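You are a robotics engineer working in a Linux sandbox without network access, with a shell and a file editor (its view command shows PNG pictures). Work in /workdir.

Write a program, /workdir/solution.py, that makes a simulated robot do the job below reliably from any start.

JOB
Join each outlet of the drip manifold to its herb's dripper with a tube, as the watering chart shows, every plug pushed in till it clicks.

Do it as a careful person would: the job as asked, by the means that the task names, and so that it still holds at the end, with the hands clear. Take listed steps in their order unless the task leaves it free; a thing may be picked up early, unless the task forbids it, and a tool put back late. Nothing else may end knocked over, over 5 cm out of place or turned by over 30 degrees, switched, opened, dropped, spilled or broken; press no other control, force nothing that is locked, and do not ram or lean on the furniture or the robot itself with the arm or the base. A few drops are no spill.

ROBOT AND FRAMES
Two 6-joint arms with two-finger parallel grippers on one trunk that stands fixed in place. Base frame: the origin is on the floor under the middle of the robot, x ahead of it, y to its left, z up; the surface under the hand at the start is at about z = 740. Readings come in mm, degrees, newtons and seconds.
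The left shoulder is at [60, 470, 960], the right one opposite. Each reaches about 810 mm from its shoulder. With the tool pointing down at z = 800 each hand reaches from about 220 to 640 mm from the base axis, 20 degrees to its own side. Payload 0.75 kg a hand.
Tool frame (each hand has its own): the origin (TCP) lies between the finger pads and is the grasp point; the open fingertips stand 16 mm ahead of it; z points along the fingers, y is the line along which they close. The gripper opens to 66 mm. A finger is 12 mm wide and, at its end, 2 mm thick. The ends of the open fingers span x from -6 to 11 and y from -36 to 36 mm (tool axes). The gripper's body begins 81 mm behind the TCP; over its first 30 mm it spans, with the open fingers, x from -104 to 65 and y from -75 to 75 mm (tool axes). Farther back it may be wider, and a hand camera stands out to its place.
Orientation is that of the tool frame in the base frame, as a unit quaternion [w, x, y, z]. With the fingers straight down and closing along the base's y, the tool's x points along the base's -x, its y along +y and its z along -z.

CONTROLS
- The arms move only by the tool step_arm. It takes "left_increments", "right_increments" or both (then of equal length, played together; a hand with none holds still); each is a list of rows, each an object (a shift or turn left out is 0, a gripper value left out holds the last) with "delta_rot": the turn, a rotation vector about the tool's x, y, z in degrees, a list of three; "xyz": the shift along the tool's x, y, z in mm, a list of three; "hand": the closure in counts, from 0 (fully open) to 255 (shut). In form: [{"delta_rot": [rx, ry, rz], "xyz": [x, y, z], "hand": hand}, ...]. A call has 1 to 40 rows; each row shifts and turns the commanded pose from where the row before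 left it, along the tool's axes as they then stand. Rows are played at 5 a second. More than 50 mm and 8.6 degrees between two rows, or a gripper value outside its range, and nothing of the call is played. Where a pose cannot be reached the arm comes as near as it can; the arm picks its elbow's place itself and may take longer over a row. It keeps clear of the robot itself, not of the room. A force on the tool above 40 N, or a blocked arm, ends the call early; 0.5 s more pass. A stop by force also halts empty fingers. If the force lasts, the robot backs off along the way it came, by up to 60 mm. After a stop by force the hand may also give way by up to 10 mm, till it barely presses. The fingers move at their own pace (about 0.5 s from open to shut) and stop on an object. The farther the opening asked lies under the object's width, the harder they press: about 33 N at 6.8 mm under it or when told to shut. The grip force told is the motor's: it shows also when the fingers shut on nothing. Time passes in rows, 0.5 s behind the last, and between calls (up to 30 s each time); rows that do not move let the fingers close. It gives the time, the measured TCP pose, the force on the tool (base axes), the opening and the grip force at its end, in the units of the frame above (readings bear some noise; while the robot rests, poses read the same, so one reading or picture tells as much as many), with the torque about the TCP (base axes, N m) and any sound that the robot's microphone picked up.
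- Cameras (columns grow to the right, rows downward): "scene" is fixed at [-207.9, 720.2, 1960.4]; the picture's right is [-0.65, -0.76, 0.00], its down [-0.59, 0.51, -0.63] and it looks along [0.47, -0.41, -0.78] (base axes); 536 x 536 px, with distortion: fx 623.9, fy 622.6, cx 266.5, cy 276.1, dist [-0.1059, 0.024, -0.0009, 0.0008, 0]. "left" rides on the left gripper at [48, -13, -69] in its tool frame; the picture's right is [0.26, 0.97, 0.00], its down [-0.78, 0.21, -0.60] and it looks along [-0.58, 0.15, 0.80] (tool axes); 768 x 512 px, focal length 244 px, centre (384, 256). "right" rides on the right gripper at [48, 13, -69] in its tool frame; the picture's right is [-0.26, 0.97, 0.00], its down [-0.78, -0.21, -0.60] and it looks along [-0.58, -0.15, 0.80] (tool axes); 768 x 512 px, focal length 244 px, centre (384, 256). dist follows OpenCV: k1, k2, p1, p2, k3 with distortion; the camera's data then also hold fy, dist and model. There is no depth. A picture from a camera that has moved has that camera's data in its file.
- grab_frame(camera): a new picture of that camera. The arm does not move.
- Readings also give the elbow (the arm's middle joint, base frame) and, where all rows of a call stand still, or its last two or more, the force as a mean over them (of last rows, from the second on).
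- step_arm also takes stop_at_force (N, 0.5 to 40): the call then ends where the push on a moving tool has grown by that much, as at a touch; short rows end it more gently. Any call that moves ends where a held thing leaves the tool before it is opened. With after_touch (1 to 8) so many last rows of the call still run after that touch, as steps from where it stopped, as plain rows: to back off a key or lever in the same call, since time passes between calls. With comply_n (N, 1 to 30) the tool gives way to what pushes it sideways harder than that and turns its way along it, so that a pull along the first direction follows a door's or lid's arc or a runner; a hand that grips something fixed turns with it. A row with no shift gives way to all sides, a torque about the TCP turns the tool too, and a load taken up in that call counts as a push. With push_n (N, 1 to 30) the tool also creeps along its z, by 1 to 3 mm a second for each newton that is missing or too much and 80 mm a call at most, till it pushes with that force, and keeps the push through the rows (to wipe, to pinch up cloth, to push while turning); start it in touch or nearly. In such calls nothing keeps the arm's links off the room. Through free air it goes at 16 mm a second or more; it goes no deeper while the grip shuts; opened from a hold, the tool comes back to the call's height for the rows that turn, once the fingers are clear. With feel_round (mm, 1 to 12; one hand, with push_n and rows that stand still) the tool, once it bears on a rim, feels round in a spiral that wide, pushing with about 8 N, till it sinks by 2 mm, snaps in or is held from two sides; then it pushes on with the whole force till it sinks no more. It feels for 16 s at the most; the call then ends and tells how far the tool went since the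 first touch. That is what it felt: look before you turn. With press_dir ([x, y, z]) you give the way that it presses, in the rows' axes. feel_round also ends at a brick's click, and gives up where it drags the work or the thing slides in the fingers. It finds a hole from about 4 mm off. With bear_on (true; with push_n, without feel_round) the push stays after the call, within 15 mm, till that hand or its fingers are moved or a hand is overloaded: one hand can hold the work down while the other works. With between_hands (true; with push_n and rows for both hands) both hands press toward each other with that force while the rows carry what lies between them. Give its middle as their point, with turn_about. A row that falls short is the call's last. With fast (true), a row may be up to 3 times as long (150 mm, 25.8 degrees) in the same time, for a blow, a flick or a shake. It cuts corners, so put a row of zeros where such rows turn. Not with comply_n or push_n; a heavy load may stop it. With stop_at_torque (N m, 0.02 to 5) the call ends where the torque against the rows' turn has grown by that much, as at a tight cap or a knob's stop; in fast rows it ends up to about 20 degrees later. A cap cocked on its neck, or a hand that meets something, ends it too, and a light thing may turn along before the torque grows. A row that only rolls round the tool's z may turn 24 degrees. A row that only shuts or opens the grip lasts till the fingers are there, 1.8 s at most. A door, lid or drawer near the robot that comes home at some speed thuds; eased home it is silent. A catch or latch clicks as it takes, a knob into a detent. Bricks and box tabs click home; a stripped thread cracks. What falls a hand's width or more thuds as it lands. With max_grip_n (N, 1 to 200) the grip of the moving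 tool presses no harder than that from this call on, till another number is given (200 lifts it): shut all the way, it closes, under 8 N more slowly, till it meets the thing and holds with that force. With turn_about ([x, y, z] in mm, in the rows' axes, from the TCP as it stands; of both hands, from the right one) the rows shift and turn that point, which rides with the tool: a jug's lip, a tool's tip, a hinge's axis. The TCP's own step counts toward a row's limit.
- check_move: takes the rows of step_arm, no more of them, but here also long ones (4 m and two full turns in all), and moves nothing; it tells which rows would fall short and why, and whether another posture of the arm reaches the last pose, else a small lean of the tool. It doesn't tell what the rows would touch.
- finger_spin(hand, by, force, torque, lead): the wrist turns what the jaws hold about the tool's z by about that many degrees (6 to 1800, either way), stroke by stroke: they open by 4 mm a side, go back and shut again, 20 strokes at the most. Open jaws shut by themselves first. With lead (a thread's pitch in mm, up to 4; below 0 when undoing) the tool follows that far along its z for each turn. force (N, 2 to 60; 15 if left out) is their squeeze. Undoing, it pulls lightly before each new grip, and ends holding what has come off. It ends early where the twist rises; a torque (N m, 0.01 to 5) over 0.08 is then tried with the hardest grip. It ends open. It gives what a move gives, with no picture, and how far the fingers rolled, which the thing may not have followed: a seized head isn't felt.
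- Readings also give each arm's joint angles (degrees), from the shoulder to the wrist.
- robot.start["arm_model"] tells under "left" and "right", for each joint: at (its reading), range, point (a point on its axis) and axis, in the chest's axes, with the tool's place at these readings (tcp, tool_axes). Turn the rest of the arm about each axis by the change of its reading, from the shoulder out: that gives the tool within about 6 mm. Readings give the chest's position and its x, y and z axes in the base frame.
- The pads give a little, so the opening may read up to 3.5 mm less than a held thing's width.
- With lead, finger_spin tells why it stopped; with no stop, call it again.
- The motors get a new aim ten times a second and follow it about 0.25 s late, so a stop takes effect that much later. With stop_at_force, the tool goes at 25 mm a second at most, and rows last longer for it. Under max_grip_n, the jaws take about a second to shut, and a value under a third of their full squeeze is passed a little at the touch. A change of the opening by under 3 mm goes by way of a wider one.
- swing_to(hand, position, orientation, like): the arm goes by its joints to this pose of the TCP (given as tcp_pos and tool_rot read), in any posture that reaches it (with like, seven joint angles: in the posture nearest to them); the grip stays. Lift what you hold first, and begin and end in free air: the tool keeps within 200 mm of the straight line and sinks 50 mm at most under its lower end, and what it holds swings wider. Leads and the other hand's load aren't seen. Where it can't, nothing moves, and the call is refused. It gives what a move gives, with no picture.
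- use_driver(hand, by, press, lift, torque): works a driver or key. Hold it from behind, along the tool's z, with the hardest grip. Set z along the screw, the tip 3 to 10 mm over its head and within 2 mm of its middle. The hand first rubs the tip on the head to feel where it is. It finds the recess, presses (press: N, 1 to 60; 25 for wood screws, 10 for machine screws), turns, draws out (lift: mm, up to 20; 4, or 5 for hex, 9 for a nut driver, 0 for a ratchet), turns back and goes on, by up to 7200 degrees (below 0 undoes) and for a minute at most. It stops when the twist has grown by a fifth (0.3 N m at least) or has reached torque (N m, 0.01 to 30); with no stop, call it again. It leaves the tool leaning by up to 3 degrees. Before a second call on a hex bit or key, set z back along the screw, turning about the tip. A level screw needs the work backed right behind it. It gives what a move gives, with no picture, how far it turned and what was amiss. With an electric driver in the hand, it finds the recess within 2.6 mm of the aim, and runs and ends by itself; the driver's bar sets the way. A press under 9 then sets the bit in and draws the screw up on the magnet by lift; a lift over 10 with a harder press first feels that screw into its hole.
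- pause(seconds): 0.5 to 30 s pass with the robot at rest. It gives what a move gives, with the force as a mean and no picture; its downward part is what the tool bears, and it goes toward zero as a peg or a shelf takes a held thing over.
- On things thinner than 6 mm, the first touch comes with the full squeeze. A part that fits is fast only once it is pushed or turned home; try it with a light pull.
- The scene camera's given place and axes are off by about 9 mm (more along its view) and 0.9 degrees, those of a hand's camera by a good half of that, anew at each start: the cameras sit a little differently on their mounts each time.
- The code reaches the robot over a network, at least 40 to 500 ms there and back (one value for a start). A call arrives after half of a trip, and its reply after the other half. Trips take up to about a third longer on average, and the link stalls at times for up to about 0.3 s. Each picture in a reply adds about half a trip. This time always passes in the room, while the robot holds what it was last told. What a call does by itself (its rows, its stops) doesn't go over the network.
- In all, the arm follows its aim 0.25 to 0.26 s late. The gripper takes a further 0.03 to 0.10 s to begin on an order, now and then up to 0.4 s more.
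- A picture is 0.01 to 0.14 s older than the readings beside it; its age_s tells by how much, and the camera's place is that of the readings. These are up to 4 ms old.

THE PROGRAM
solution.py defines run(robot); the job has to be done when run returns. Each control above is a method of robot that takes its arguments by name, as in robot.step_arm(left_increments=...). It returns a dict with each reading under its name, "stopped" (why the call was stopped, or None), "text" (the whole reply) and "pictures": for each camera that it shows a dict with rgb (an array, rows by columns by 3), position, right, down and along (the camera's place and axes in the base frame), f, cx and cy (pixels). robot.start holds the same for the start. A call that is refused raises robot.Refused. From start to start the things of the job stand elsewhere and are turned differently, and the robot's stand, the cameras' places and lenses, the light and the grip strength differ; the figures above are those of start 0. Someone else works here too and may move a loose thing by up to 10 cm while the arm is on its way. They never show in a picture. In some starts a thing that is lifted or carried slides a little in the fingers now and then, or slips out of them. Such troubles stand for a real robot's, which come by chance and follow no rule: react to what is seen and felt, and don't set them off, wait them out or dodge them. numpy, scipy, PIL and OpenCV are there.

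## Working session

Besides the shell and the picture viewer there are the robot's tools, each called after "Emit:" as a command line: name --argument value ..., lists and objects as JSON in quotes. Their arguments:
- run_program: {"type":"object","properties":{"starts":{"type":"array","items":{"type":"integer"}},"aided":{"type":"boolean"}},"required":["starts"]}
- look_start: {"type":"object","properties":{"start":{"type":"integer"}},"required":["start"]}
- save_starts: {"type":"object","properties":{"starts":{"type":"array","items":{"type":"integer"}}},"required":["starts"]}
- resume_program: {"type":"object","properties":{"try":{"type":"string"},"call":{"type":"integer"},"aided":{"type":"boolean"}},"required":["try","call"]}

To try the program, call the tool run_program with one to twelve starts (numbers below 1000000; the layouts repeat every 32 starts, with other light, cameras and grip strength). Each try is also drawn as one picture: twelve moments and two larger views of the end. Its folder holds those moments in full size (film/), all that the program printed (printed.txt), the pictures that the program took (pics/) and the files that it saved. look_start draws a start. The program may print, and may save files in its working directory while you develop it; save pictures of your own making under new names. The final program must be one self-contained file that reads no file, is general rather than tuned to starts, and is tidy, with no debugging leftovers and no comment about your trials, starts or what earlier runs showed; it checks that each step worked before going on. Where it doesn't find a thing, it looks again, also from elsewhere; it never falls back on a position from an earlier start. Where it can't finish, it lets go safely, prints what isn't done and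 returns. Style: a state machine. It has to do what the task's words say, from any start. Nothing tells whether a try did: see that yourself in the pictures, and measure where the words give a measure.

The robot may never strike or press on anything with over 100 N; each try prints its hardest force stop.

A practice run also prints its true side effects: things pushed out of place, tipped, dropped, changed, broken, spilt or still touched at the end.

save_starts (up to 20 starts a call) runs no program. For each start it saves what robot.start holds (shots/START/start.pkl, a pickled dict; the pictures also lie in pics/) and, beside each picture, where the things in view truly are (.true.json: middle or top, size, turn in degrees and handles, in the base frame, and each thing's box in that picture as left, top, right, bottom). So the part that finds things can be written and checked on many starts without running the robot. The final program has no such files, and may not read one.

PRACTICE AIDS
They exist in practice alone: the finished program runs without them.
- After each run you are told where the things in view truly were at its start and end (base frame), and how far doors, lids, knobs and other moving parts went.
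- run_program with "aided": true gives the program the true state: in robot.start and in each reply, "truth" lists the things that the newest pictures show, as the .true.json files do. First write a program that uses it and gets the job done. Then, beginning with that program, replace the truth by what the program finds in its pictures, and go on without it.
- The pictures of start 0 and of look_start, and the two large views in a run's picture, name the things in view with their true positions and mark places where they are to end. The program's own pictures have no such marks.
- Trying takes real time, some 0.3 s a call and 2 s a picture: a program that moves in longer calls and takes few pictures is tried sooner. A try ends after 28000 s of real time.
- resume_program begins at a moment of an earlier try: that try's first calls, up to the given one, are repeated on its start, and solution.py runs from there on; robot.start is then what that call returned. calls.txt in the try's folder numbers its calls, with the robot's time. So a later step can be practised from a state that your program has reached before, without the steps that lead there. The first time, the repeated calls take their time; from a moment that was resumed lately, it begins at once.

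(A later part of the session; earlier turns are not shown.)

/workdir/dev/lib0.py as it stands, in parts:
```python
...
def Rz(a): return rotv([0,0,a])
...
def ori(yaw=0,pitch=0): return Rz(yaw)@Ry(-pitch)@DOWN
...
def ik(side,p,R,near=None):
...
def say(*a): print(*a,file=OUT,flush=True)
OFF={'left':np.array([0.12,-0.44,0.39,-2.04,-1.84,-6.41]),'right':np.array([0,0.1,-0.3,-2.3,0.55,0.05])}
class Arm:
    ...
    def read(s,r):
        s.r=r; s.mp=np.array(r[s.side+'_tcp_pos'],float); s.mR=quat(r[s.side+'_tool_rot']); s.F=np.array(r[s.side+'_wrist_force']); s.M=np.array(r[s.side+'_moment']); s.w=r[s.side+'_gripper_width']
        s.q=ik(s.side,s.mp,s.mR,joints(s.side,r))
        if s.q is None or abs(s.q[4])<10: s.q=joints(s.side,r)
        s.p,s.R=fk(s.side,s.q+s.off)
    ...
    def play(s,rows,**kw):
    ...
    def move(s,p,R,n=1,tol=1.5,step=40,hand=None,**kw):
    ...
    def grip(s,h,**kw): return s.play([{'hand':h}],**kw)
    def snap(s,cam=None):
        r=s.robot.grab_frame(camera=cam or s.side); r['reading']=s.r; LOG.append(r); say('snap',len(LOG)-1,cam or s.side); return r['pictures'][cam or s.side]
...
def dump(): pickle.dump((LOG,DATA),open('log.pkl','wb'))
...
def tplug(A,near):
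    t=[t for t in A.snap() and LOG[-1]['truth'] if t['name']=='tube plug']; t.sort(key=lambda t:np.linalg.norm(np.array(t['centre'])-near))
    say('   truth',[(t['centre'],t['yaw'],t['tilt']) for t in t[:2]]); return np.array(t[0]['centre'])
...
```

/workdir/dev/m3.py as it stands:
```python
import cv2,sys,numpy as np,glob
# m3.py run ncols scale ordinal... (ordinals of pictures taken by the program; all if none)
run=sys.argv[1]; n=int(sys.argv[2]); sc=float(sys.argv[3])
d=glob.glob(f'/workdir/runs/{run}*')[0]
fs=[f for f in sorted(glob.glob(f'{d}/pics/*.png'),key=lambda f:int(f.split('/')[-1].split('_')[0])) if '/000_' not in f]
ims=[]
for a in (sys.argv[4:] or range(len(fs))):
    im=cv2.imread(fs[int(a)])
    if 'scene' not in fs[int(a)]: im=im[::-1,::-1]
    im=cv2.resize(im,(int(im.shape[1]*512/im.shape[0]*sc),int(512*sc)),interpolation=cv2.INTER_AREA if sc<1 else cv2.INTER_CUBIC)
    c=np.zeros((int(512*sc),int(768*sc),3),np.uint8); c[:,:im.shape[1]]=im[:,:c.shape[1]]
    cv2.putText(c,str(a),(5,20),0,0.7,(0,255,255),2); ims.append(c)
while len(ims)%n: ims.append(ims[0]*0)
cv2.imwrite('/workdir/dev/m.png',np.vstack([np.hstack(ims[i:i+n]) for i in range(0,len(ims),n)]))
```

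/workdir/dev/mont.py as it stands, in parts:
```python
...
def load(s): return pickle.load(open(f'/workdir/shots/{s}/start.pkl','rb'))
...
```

View /workdir/dev/m.png

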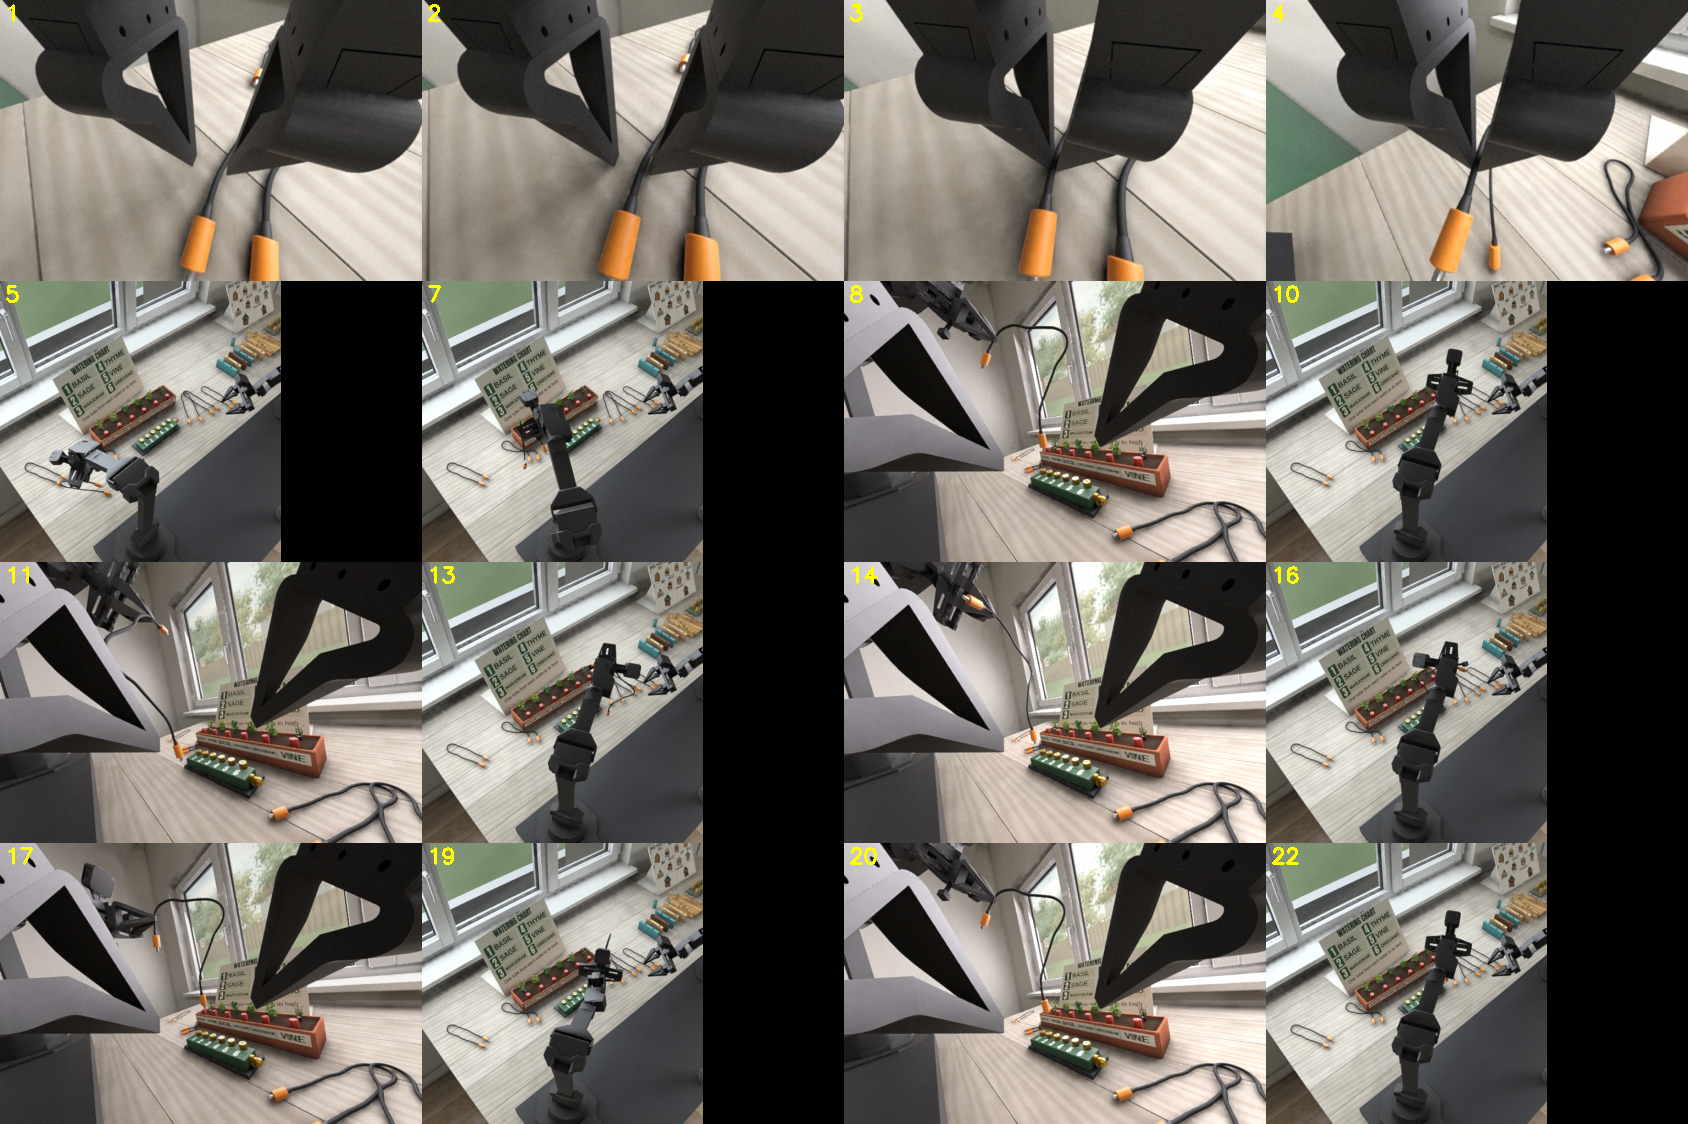

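```bash
cd /workdir; python3 -c "
import pickle,numpy as np
np.set_printoptions(precision=1,suppress=True)
v,x,L=pickle.load(open('dev/views1.pkl','rb')); print(L)"; tail -6 runs/016_start0/calls.txt
cat > dev/e1.py <<'E'
def run(robot):
    L=Arm(robot,'left'); R=Arm(robot,'right')
    LM=pickle.load(open('/workdir/dev/views1.pkl','rb'))[2] if 0 else None
    for i in range(6):
        c=tplug(R,L.p-[0,0,250]); c=tplug(R,L.p-[0,0,250]); r=robot.pause(seconds=1.2); say(r['time'])
    pt=np.array([8.6,0,10.5])
    def take(c,az,pitch=50):
        G=ori(az,pitch); h=Rz(az)[:,0]
        R.move(c-G@pt-h*70,G,hand=110); c=tplug(R,c)
        R.move(c-G@pt-h*25,G,step=15); c=tplug(R,c)
        R.move(c-G@pt,G,n=3,step=8); c=tplug(R,c)
        R.grip(255); c=tplug(R,c); say('in hand',R.R.T@(c-R.p)); return R.R.T@(c-R.p)
    def insert(S,az,pt):
        G=ori(az,50); h=Rz(az)[:,0]
        R.move(S+[0,0,60]-G@pt,G); c=tplug(R,R.p); pt=R.R.T@(c-R.p); L.snap()
        R.move(S+[0,0,30]-G@pt,G,n=3,step=10); c=tplug(R,R.p)
        R.play([{}]*5,push_n=15,feel_round=6,press_dir=(R.R.T@[0,0,-1]).tolist()); c=tplug(R,R.p)
        R.grip(150); tplug(R,R.p)
        R.move(R.p-h*40+[0,0,15],G,step=10); tplug(R,R.p)
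        R.move(R.p-h*80+[0,0,40],G); tplug(R,R.p); R.snap('scene')
    p=take(c,55)
    L.move([350,60,1130],ori(-50,45)); R.move([440,-20,930],ori(55,50))
    L.move([420,110,1080],ori(-45,55))
    insert(np.array([547,39,819.]),60,p)
    R.move([280,-130,930],ori(30,50))
    L.move([380,20,960],ori(-50,80)); c=tplug(R,L.p-[0,0,50]); L.snap(); L.snap('scene')
    p=take(c,35,52)
    L.snap(); L.grip(120); L.move(L.p-L.R[:,2]*120,L.R); tplug(R,R.p); L.snap()
    insert(np.array([438,-17,789.]),20,p)
    L.snap()
    dump()
E
cat dev/lib0.py dev/e1.py > solution.py
```

```text
[[   436.9    151.1    789.8]
 [   437.2    117.2    789.6]
 [   437.5     83.1    789.4]
 [   437.6     83.2    789.5]
 [ -2469.7 -29150.2 -33959.3]
 [   438.4     15.2    789.1]
 [   556.     255.     819.4]
 [   552.9    183.     819. ]
 [   549.9    111.     818.7]
 [   546.8     39.     818.4]
 [   543.4    -33.2    818.1]
 [  9235.4 -17543.7 -12876.1]]
30 37.1 s grab_frame
31 37.5 s grab_frame
32 40.0 s step_arm
33 40.3 s grab_frame
34 40.7 s grab_frame
35 41.0 s grab_frame
```

Emit:
resume_program --try "016_start0" --call 32 --aided true

```text
start 0: the program ran to its end; ended at 134 s after 83 calls; force stops 0; side effects: none; picture: runs/017_start0/film.png
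truly, at the start (base frame, mm): drip tube middle [558.0, 322.0, 743.0]; tube plug middle [476.0, 317.0, 747.0], turned -117.0 degrees; tube plug middle [459.0, 283.0, 747.0], turned -117.0 degrees; drip tube middle [441.0, 471.0, 743.0]; tube plug middle [332.0, 452.0, 747.0], turned -57.0 degrees; tube plug middle [352.0, 420.0, 747.0], turned -57.0 degrees; drip tube middle [617.0, 572.0, 743.0]; tube plug middle [512.0, 543.0, 747.0], turned -64.0 degrees; tube plug middle [528.0, 509.0, 747.0], turned -64.0 degrees; drip tube middle [470.0, -190.0, 743.0]; tube plug middle [391.0, -111.0, 747.0], turned -124.0 degrees; tube plug middle [362.0, -163.0, 747.0], turned -116.0 degrees; drip tube middle [465.0, -244.0, 745.0]; tube plug middle [357.0, -236.0, 747.0], turned -85.0 degrees; tube plug middle [359.0, -277.0, 747.0], turned -80.0 degrees; drip tube middle [426.0, -341.0, 743.0]
truly, at the end (base frame, mm): drip tube middle [558.0, 322.0, 743.0]; tube plug middle [476.0, 317.0, 747.0], turned -117.0 degrees; tube plug middle [459.0, 283.0, 747.0], turned -117.0 degrees; drip tube middle [473.0, 50.0, 866.0]; tube plug middle [503.0, 51.0, 750.0], turned -25.0 degrees; tube plug middle [545.0, 41.0, 830.0], turned -52.0 degrees; drip tube middle [617.0, 573.0, 743.0]; tube plug middle [512.0, 543.0, 747.0], turned -64.0 degrees; tube plug middle [528.0, 512.0, 747.0], turned -67.0 degrees; drip tube middle [470.0, -190.0, 743.0]; tube plug middle [391.0, -111.0, 747.0], turned -124.0 degrees; tube plug middle [362.0, -163.0, 747.0], turned -116.0 degrees; drip tube middle [465.0, -244.0, 745.0]; tube plug middle [357.0, -236.0, 747.0], turned -85.0 degrees; tube plug middle [359.0, -277.0, 747.0], turned -80.0 degrees; drip tube middle [426.0, -341.0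, 743.0]
```

```bash
cd /workdir; d=$(ls -d runs/* | tail -1); cat $d/out.txt | grep -v '^snap' | sed 's/lag=\[[^]]*\]//; s/\.0,/,/g' | cut -c1-170
```

```text
   truth [([353, 0, 904.0], -59, 2), ([306, 84, 1106.0], -51, 42)]
   truth [([353, 4, 905.0], -59, 2), ([306, 84, 1106.0], -50, 42)]
42.7
   truth [([355, 11, 906.0], -58, 2), ([306, 84, 1106.0], -49, 42)]
   truth [([355, 11, 906.0], -58, 2), ([306, 84, 1106.0], -49, 42)]
45.5
   truth [([355, 12, 906.0], -58, 2), ([307, 84, 1107.0], -49, 42)]
   truth [([355, 12, 906.0], -58, 2), ([307, 84, 1107.0], -49, 42)]
48.2
   truth [([356, 12, 907.0], -58, 2), ([307, 84, 1107.0], -49, 42)]
   truth [([356, 12, 907.0], -58, 2), ([307, 84, 1107.0], -49, 42)]
50.9
   truth [([356, 12, 907.0], -58, 2), ([307, 84, 1107.0], -49, 42)]
   truth [([356, 12, 907.0], -58, 2), ([307, 84, 1107.0], -49, 42)]
53.5
   truth [([356, 12, 907.0], -58, 2), ([307, 84, 1107.0], -49, 42)]
   truth [([356, 12, 907.0], -58, 2), ([307, 84, 1107.0], -49, 42)]
56.2
r t=58 p=[314.1 -48.9 917.8]  F=[-2.1 -3.1  2.4] w=38.1 q=[ 61.  10. 121. -88.   4.  94.] 
     err [-0.3 -1.5 -2.5]
   truth [([357, 12, 907.0], -58, 2), ([391, -111, 747.0], -124, 90)]
r t=60 p=[342.7 -11.6 917.1]  F=[-2.1 -2.4  0.4] w=38.1 q=[ 60.  18. 110. -46.   5.  52.] 
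     err [ 1.5 -1.  -3.2]
   truth [([357, 12, 907.0], -58, 2), ([391, -111, 747.0], -124, 90)]
r t=62 p=[355.3   9.3 918.7]  F=[-1.4 -4.8  0.4] w=38.1 q=[ 60.  21. 104. -29.   6.  34.] 
     err [-0.3 -0.7 -1.7]
r t=63 p=[356.5   9.9 919.5]  F=[-2.3 -3.5  0.6] w=38.1 q=[ 60.  21. 103. -27.   6.  32.] 
     err [ 1.  -0.1 -0.9]
   truth [([357, 12, 907.0], -58, 2), ([391, -111, 747.0], -124, 90)]
r t=65 p=[357.9   8.8 919.4]  F=[-0.4 -3.5  0.8] w=12.6 q=[ 60.  21. 103. -30.   7.  35.] 
   truth [([356, 13, 907.0], -58, 3), ([391, -111, 747.0], -124, 90)]
in hand [8.  4.1 9.8]
l t=66 p=[ 355.6   61.5 1128.7]  F=[-1.7  2.6 -1.3] w=3.3 q=[-56.   1.  87.   8.  50.  -2.] 
     err [ 5.6  1.5 -1.3]
r t=68 p=[438.7 -21.1 928.7]  F=[-4.3 -2.9  1.1] w=12.6 q=[ 48.  24.  97.  31.  11. -33.] 
     err [-1.3 -1.1 -1.3]
l t=70 p=[ 419.9  109.  1077.1]  F=[ 2.3 -4.1  1.3] w=3.3 q=[-45.  -1. 104.   2.  24.   6.] 
     err [-0.1 -1.  -2.9]
r t=72 p=[546.6  36.  888.1]  F=[-6.6 -4.9  1.4] w=12.6 q=[ 42.  50.  57.  33.  27. -39.] 
     err [-2.7  1.1 -3.3]
   truth [([545, 43, 876.0], -53, 3), ([406, 126, 1032.0], -24, 35)]
r t=74 p=[546.9  35.1 860.5]  F=[-0.3  2.8  1.2] w=12.6 q=[ 42.  52.  58.  37.  25. -45.] 
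     err [-1.6  3.1 -0.5]
r t=75 p=[547.2  33.  855.6]  F=[ 5.1  6.8 -1.1] w=12.6 q=[ 42.  52.  59.  37.  23. -45.] 
     err [-1.3  1.  -5.4]
r t=76 p=[544.8  32.5 855.3]  F=[-0.4  2.  -1.4] w=12.6 q=[ 42.  52.  60.  37.  24. -44.] 
     err [-3.7  0.5 -5.8]
   truth [([542, 39, 843.0], -53, 2), ([391, -111, 747.0], -124, 90)]
r t=83 p=[546.5  34.8 841.8]  F=[-0.4 -1.5  0.3] w=12.6 q=[ 43.  53.  62.  45.  18. -55.] stopped in row 5 (right hand): it sank and bears again, or is held from two side
   >> ['the right tool went since the first touch: [-1.1, -2, -8.8]', 'heard: snap']
   truth [([545, 42, 830.0], -52, 3), ([391, -111, 747.0], -124, 90)]
r t=84 p=[545.7  36.2 842.1]  F=[ 2.4  2.7 -1. ] w=27.8 q=[ 43.  53.  62.  46.  18. -56.] 
   truth [([545, 41, 830.0], -52, 3), ([391, -111, 747.0], -124, 90)]
r t=87 p=[523.5   1.1 851.7]  F=[ 4.1  4.2 -4.2] w=27.8 q=[ 41.  45.  75.  53.  18. -61.] 
     err [-2.2 -0.5 -5.4]
   truth [([545, 41, 830.0], -52, 3), ([391, -111, 747.0], -124, 90)]
r t=88 p=[485.8 -67.4 891.4]  F=[ 3.2  3.2 -1.8] w=27.8 q=[ 38.  29.  97.  73.  17. -84.] 
     err [ 2.3  0.8 -0.2]
   truth [([545, 41, 830.0], -52, 3), ([391, -111, 747.0], -124, 90)]
r t=91 p=[ 281.2 -132.2  935.1]  F=[ 1.2  3.2 -0.1] w=27.8 q=[ 72.  -2. 134. 101. -32. -71.] 
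     err [ 1.2 -2.2  5.1]
l t=93 p=[379.8  16.6 955.8]  F=[1.  0.1 1.4] w=3.3 q=[-57.  21. 118. -10. -37.  14.] 
     err [-0.2 -3.4 -4.2]
   truth [([382, 21, 908.0], 1, 17), ([545, 41, 830.0], -52, 3)]
r t=96 p=[320.4 -22.5 919.8]  F=[-2.  -3.6  0.9] w=37.7 q=[ 70.  17. 111. 103. -28. -78.] 
     err [-1.8 -1.7 -1.4]
   truth [([381, 22, 907.0], 1, 17), ([545, 41, 830.0], -52, 2)]
r t=98 p=[357.8   5.1 919.1]  F=[ -4.5 -10.8   1.4] w=37.7 q=[ 66.  23. 101. 110. -26. -89.] 
     err [-0.3 -0.9 -1.1]
   truth [([391, 30, 905.0], -3, 16), ([545, 41, 830.0], -52, 2)]
r t=100 p=[389.3  23.8 914.4]  F=[-12.4 -26.2   3.6] w=37.7 q=[ 64.  28.  93. 117. -26. -99.] 
     err [ 0.7 -4.5 -3.9]
r t=101 p=[390.1  24.3 914.1]  F=[-11.4 -27.8   3.5] w=37.7 q=[  64.   29.   93.  118.  -26. -100.] 
     err [ 1.5 -4.  -4.2]
r t=102 p=[390.6  24.5 914.6]  F=[ -8.5 -24.5  -2.4] w=37.7 q=[ 64.  29.  93. 117. -26. -99.] 
     err [ 2.  -3.8 -3.7]
   truth [([424, 59, 899.0], -19, 14), ([545, 41, 830.0], -52, 2)]
r t=104 p=[391.6  24.8 915.9]  F=[ -8.  -21.8  -2.7] w=0.0 q=[ 64.  29.  93. 117. -26. -99.] 
   truth [([424, 60, 899.0], -19, 14), ([545, 41, 830.0], -52, 2)]
in hand [-15.8  10.5  47.1]
l t=106 p=[423.4  56.1 948.6]  F=[ 7.4 19.4  1.7] w=35.1 q=[-52.  21. 119. -11. -37.  14.] 
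l t=107 p=[334.8 134.5 974.1]  F=[ 2.1 -2.9 -1.2] w=35.1 q=[-56.   2. 143. -15. -43.  16.] 
     err [-3.2 -2.5  1.4]
   truth [([545, 41, 830.0], -52, 2), ([503, 51, 750.0], -25, 71)]
r t=109 p=[397.8 -31.8 875.6]  F=[ 1.   2.8 -1.3] w=0.0 q=[ 63.  29. 101. 105. -32. -72.] 
     err [-0.4 10.9  8.5]
   truth [([545, 41, 830.0], -52, 2), ([503, 51, 750.0], -25, 71)]
r t=114 p=[289.  -83.5 868.2]  F=[ 1.3  3.6 -1.9] w=0.0 q=[ 76.  18. 122.  99. -40. -55.] 
     err [-1.7  4.2  0.8]
r t=114 p=[289.3 -85.  868.1]  F=[ 1.7  3.7 -2.6] w=0.0 q=[ 76.  18. 122.  99. -40. -55.] 
     err [-1.3  2.8  0.8]
r t=116 p=[290.7 -87.1 867. ]  F=[ 0.7  2.7 -3.2] w=0.0 q=[ 75.  18. 123.  99. -40. -56.] 
     err [ 0.1  0.7 -0.4]
   truth [([391, -111, 747.0], -124, 90), ([362, -163, 747.0], -116, 90)]
r t=129 p=[289.4 -87.5 792. ]  F=[ 0.1 -0.3  1.7] w=0.0 q=[ 75.  30. 123.  83. -40. -36.] 
   truth [([391, -111, 747.0], -124, 90), ([362, -163, 747.0], -116, 90)]
r t=130 p=[289.5 -87.5 792. ]  F=[ 0.1 -1.4  2.4] w=27.0 q=[ 75.  30. 123.  83. -40. -36.] 
   truth [([391, -111, 747.0], -124, 90), ([362, -163, 747.0], -116, 90)]
r t=132 p=[284.6 -87.9 782.3]  F=[0.1 1.5 1.4] w=27.0 q=[ 76.  32. 123.  82. -41. -36.] 
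   >> ["right hand out of reach, approached as far as the arm can: row 2 (row 2: the arm would meet the robot's body; short by 5.0 mm and 1.0 degrees)"]
     err [ 32.7  13.3 -24.7]
   truth [([362, -163, 747.0], -116, 90), ([391, -111, 747.0], -124, 90)]
r t=133 p=[284.5 -88.  782.1]  F=[ 0.4 -0.3  1.4] w=27.0 q=[ 76.  32. 123.  82. -41. -36.] 
   >> ["right hand out of reach, approached as far as the arm can: row 1 (row 1: the arm would meet the robot's body; short by 38.0 mm and 5.0 degrees)"]
     err [ 75.1  27.3 -40.2]
   truth [([362, -163, 747.0], -116, 90), ([391, -111, 747.0], -124, 90)]
```

```bash
cd /workdir; d=$(ls -d runs/* | tail -1); grep '^snap' $d/out.txt | tr '\n' ' '; python3 dev/m3.py $(basename $d) 3 0.7 12 14 15 16 18 19 21 22 24 25 27 28
```

```text
snap 0 right snap 1 right snap 2 right snap 3 right snap 4 right snap 5 right snap 6 right snap 7 right snap 8 right snap 9 right snap 10 right snap 11 right snap 12 right snap 13 right snap 14 right snap 15 right snap 16 right snap 17 left snap 18 right snap 19 right snap 20 right snap 21 right snap 22 right snap 23 scene snap 24 right snap 25 left snap 26 scene snap 27 right snap 28 right snap 29 right snap 30 right snap 31 left snap 32 right snap 33 left snap 34 right snap 35 left snap 36 right snap 37 right snap 38 right snap 39 right snap 40 right snap 41 scene snap 42 left 
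```

View /workdir/dev/m.png

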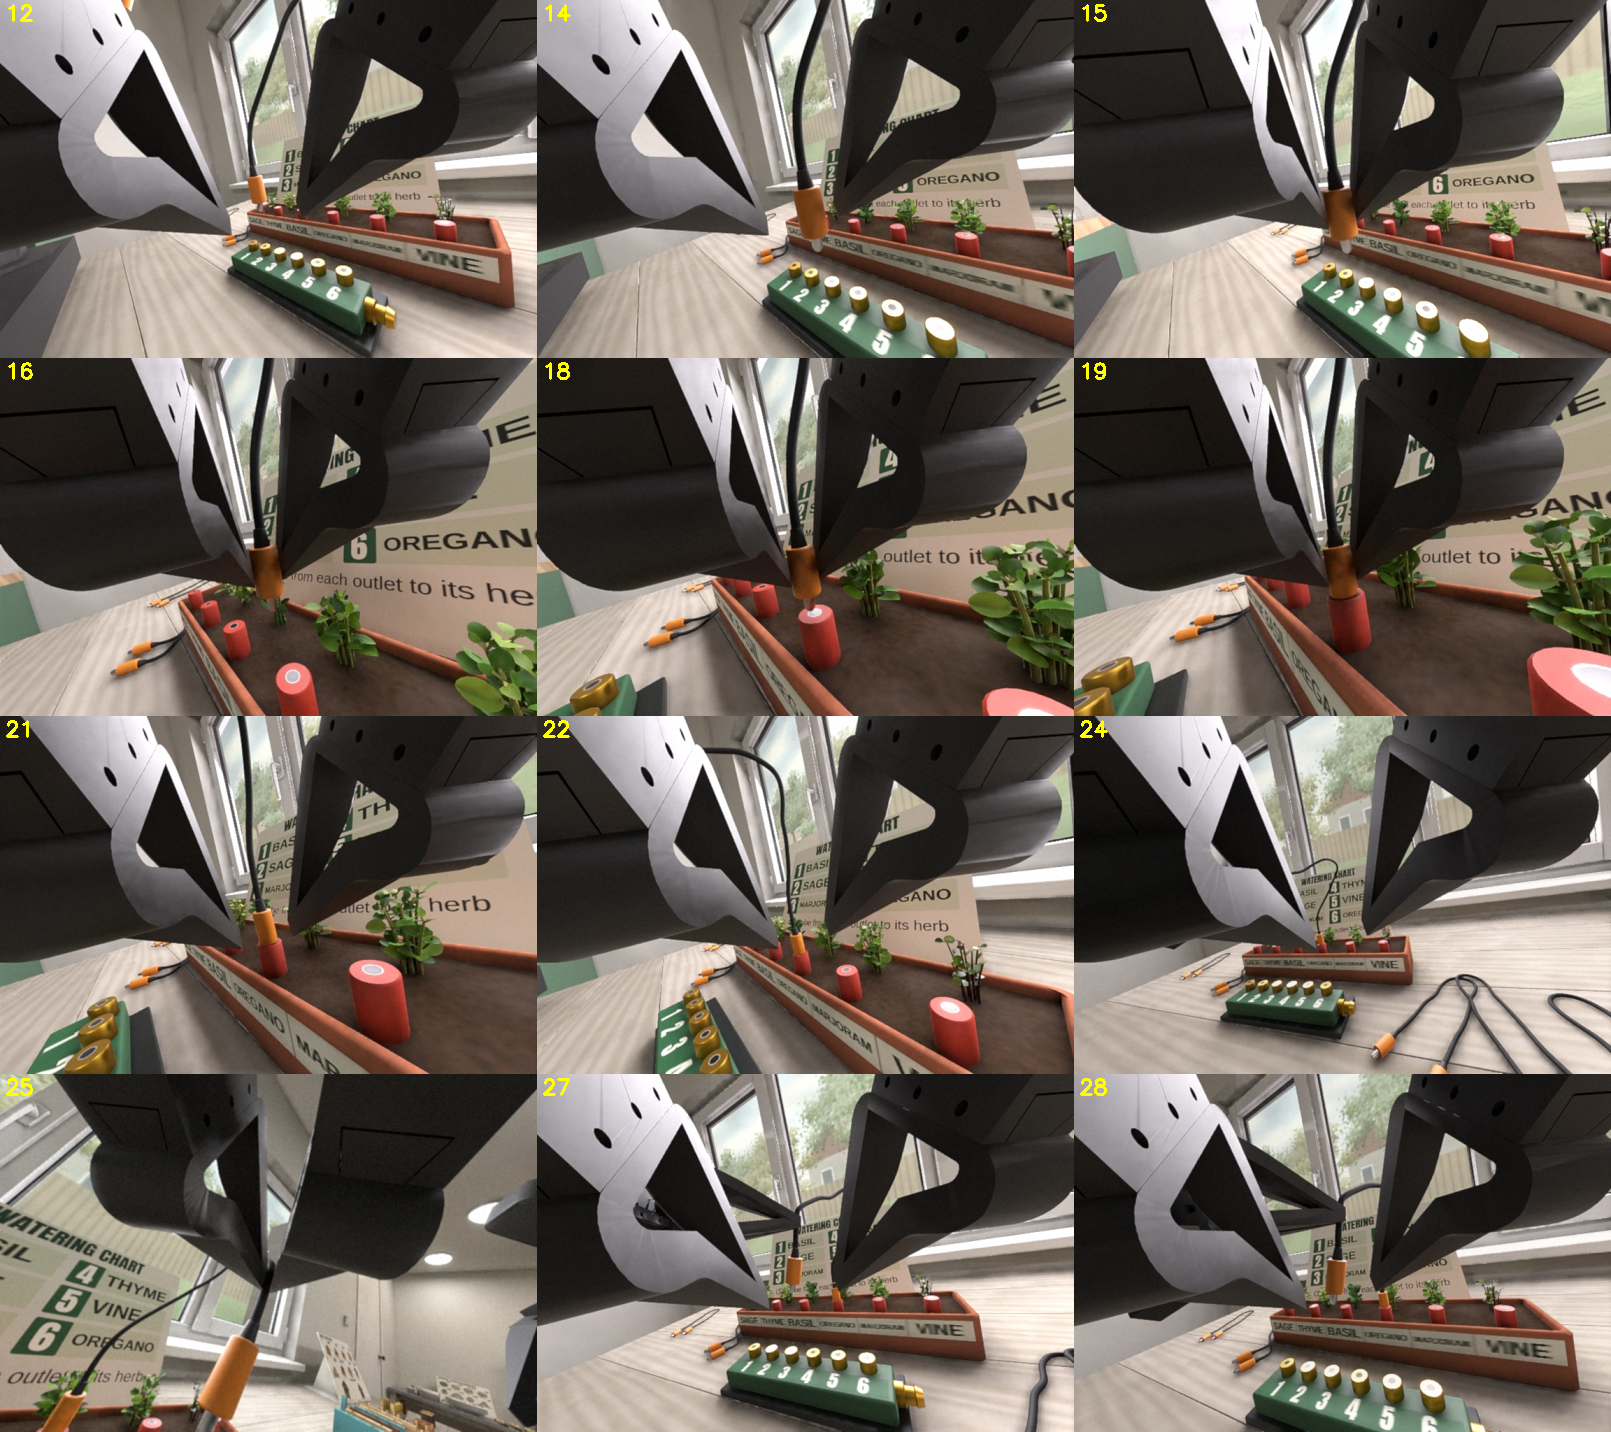

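```bash
cd /workdir; cat > dev/e.py <<'E'
exec(open('dev/lib0.py').read())
def show(side,P,az,pt):
    q=ik(side,np.array(P,float),ori(az,pt),np.zeros(6)); print(side,P,az,pt,q)
for a in [('left',(400,90,930),0,0),('left',(380,150,900),-15,30),('left',(420,260,930),-65,25),('left',(430,200,890),-20,50),('left',(480,280,900),-70,50),('left',(420,420,960),0,0),('left',(450,400,960),0,-10),('left',(330,100,950),0,35),
 ('right',(380,30,930),15,8),('right',(360,30,900),15,30),('right',(430,-110,930),65,25),('right',(400,0,890),20,50),('right',(470,-110,900),70,50),('right',(420,-260,960),0,0),('right',(450,-260,960),0,-10)]: show(*a)
E
python3 dev/e.py
python3 - <<'E'
import pickle,numpy as np,cv2
ims=[]
for s in (0,2,8,12):
    r=pickle.load(open(f'/workdir/shots/{s}/start.pkl','rb'))
    for c in ('left','right'):
        p=r['pictures'][c]; im=p['rgb'][::-1,::-1,::-1]
        ims.append(cv2.resize(np.ascontiguousarray(im[190:350,220:560]),None,fx=2.3,fy=2.3,interpolation=cv2.INTER_CUBIC))
        from scipy.spatial.transform import Rotation as Rot
        q=r[c+'_tool_rot']; R=Rot.from_quat([*q[1:],q[0]]).as_matrix()
        print(s,c,(R.T@(np.array(p['position'])-r[c+'_tcp_pos'])).round(1),(R.T@p['along']).round(3),(R.T@p['right']).round(3),p['f'],p['cx'],p['cy'],p.keys())
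cv2.imwrite('/workdir/dev/m.png',np.vstack([np.hstack(ims[i:i+2]) for i in range(0,8,2)]))
E
```

```text
left (400, 90, 930) 0 0 [-48.2  33.1  66.3   0.   80.6 -48.2]
left (380, 150, 900) -15 30 [-52.8  12.  112.1  31.7  35.7 -60.5]
left (420, 260, 930) -65 25 [-22.4   5.1 113.2 -23.8  45.3  57. ]
left (430, 200, 890) -20 50 [-43.9  10.8 127.7 -72.2 -19.   55.4]
left (480, 280, 900) -70 50 [ -7.2  17.4 114.4 -70.1  46.4 113.7]
left (420, 420, 960) 0 0 [ -7.9   3.7 104.9   0.   71.4  -7.9]
left (450, 400, 960) 0 -10 [-9.4 15.9 88.6 -1.6 85.4 -9.1]
left (330, 100, 950) 0 35 [-67.2  13.5 101.   39.   57.2 -86.5]
right (380, 30, 930) 15 8 [59.3 52.9 30.5 -5.6 90.9 43.9]
right (360, 30, 900) 15 30 [ 66.8  37.3  70.  -28.1  56.4  64.2]
right (430, -110, 930) 65 25 [ 40.3  20.1  91.5  14.1  46.4 -32.5]
right (400, 0, 890) 20 50 [ 64.8  32.1  91.  -65.9  36.3  93.6]
right (470, -110, 900) 70 50 [ 31.1  24.3 102.6  72.1  30.3 -96.8]
right (420, -260, 960) 0 0 [30.3 13.3 91.9  0.  74.9 30.3]
right (450, -260, 960) 0 -10 [26.3 24.3 75.6  4.4 89.  25.9]
0 left [ 47.8 -11.7 -69. ] [-0.577  0.153  0.802] [ 0.256  0.967 -0.   ] 243.9 384.0 256.0 dict_keys(['position', 'right', 'down', 'along', 'f', 'cx', 'cy', 'age_s', 'rgb'])
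0 right [ 48.3  11.3 -69.4] [-0.578 -0.152  0.802] [-0.256  0.967 -0.002] 243.9 384.0 256.0 dict_keys(['position', 'right', 'down', 'along', 'f', 'cx', 'cy', 'age_s', 'rgb'])
2 left [ 47.4 -13.8 -69.1] [-0.578  0.155  0.802] [ 0.257  0.966 -0.001] 243.9 384.0 256.0 dict_keys(['position', 'right', 'down', 'along', 'f', 'cx', 'cy', 'age_s', 'rgb'])
2 right [ 48.1  14.  -69.7] [-0.578 -0.151  0.802] [-0.254  0.967 -0.   ] 243.9 384.0 256.0 dict_keys(['position', 'right', 'down', 'along', 'f', 'cx', 'cy', 'age_s', 'rgb'])
8 left [ 49.3 -12.4 -69. ] [-0.577  0.152  0.802] [0.256 0.967 0.001] 243.9 384.0 256.0 dict_keys(['position', 'right', 'down', 'along', 'f', 'cx', 'cy', 'age_s', 'rgb'])
8 right [ 46.5  12.2 -69.8] [-0.576 -0.153  0.803] [-0.256  0.967  0.001] 243.9 384.0 256.0 dict_keys(['position', 'right', 'down', 'along', 'f', 'cx', 'cy', 'age_s', 'rgb'])
12 left [ 48.8 -12.6 -69.1] [-0.576  0.152  0.803] [ 0.254  0.967 -0.001] 243.9 384.0 256.0 dict_keys(['position', 'right', 'down', 'along', 'f', 'cx', 'cy', 'age_s', 'rgb'])
12 right [ 47.1  12.4 -69.5] [-0.575 -0.155  0.803] [-0.259  0.966  0.   ] 243.9 384.0 256.0 dict_keys(['position', 'right', 'down', 'along', 'f', 'cx', 'cy', 'age_s', 'rgb'])
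```

View /workdir/dev/m.png

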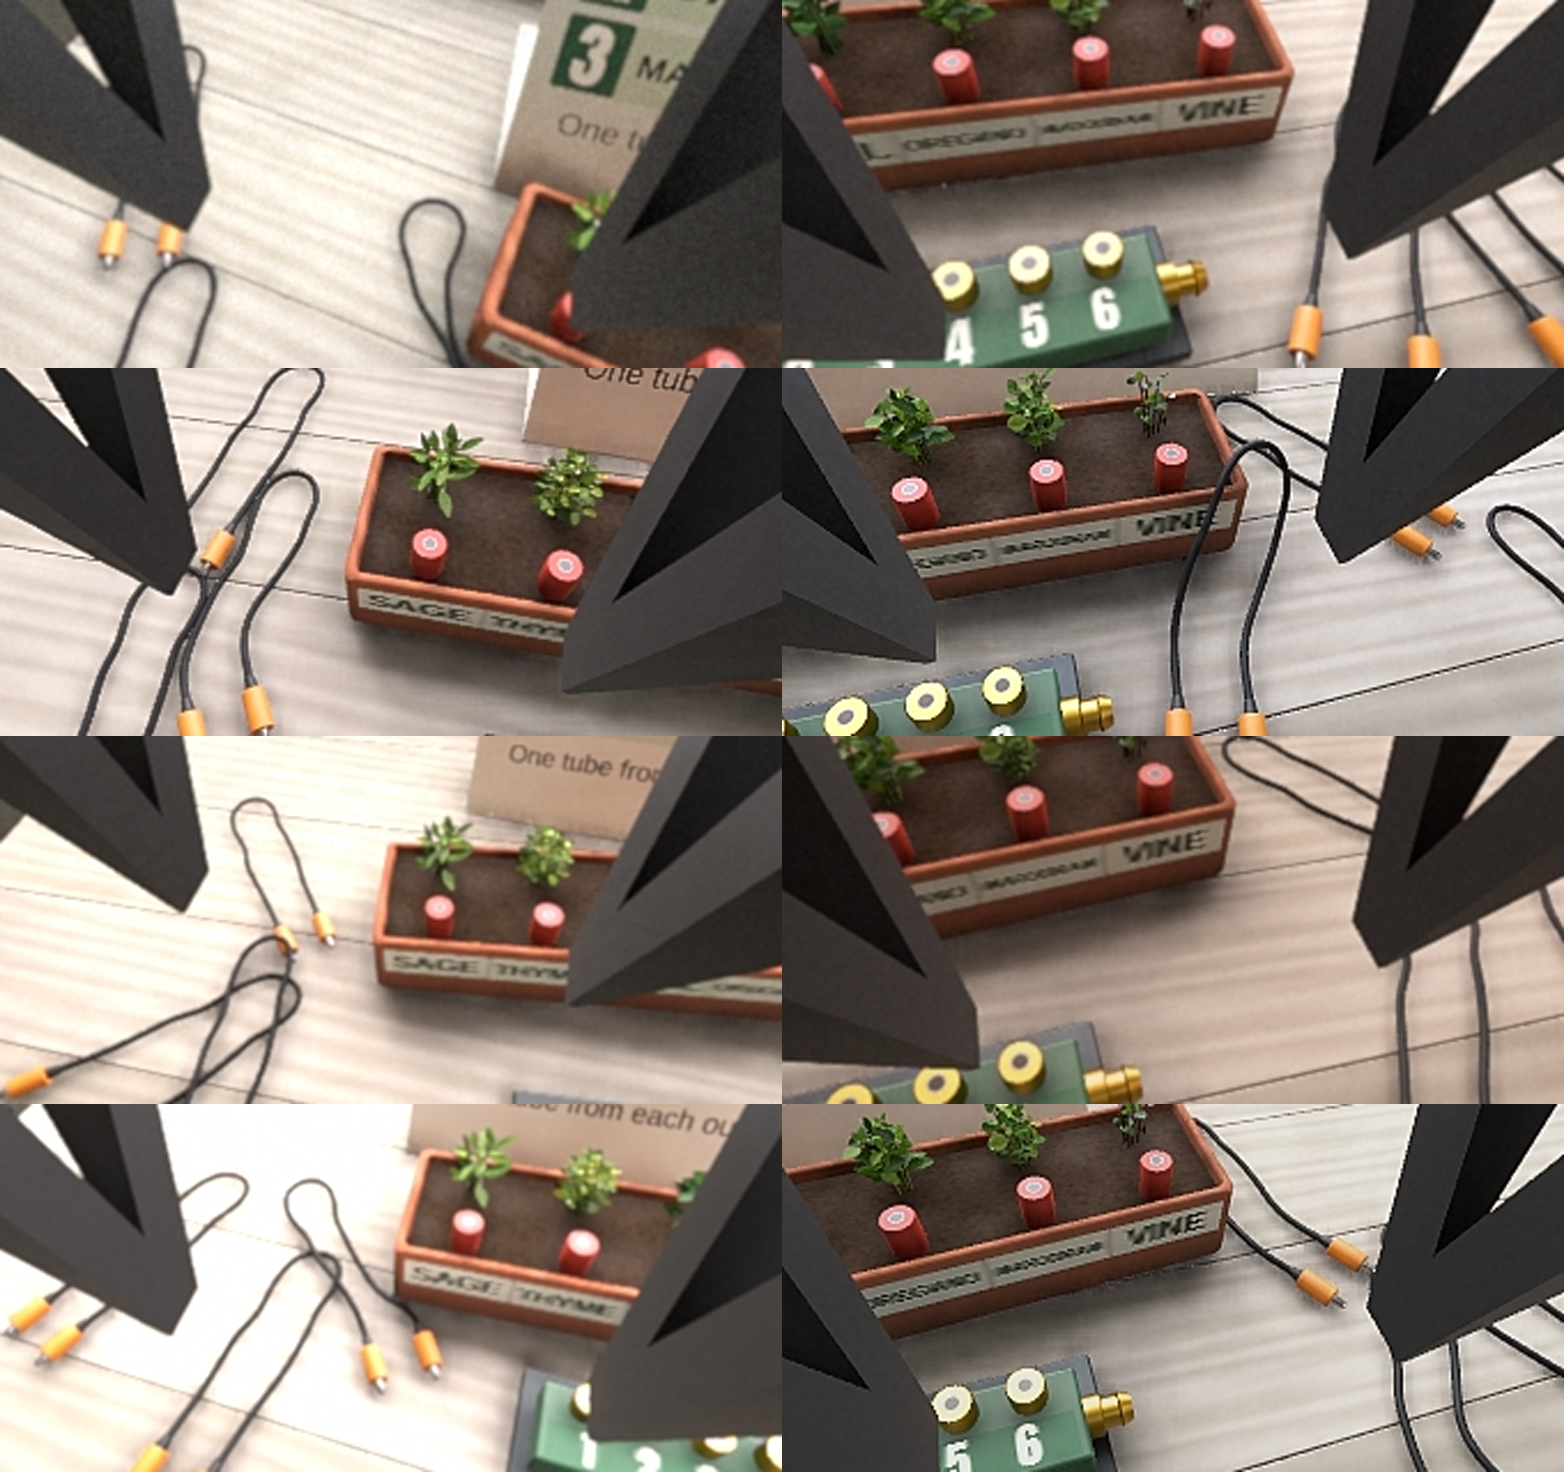

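```bash
cd /workdir; cat > dev/e1.py <<'E'
VIEWS=[('left',(370,420,990),-15,0),('left',(490,410,970),-15,0),
('right',(440,10,960),15,25),('right',(400,30,900),15,55),('right',(430,40,930),25,85),('right',(470,-120,930),65,35),
('right',(490,-270,970),15,0),('right',(370,-280,990),15,0),
('left',(470,250,930),-65,35),('left',(440,110,960),-15,25),('left',(400,100,900),-15,55),('left',(430,90,930),-15,85)]
def run(robot):
    OFF['left']*=0; OFF['right']*=0
    A={s:Arm(robot,s) for s in ('left','right')}; D=[]
    for s,P,az,pt in VIEWS:
        a=A[s]; a.move(P,ori(az,pt)); r=robot.grab_frame(camera=s); p=r['pictures'][s]
        D.append(dict(side=s,pic=p,reading={k:v for k,v in a.r.items() if k not in('pictures','truth')},truth=r['truth']))
    pickle.dump(D,open('d.pkl','wb'))
E
cat dev/lib0.py dev/e1.py > solution.py; df -h /workdir | tail -1
python3 - <<'E'
import json,glob,numpy as np
np.set_printoptions(precision=0,suppress=True,linewidth=200)
P=[]
for s in range(32):
    T={}
    for f in glob.glob(f'/workdir/shots/{s}/pics/*.true.json'):
        for t in json.load(open(f))['things']:
            T[tuple(t['centre'])]=t
    pl=[t for t in T.values() if t['name']=='tube plug']
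    P+=[[s,*t['centre'],t['yaw'],t['tilt']] for t in pl]
P=np.array(P); print(len(P)); print(P[(P[:,3]>750)|(abs(P[:,5]-90)>8)])
for m in (P[:,2]>50,P[:,2]<50): print(np.percentile(P[m][:,1:3],[0,5,25,50,75,95,100],axis=0).T)
E
```

```text
/dev/vda        252G  2.0G   80G   3% /
320
[[   1.  420.  553.  749.   58.   99.]
 [  10.  452. -161.  749.    3.   99.]
 [  23.  519.  429.  749.  108.   99.]
 [  25.  436. -135.  749.   46.   99.]
 [  30.  437.  567.  749.   42.   99.]]
[[292. 304. 354. 408. 463. 550. 623.]
 [205. 278. 358. 420. 482. 549. 620.]]
[[ 292.  307.  357.  395.  447.  540.  588.]
 [-344. -307. -256. -198. -146.  -75.  -23.]]
```

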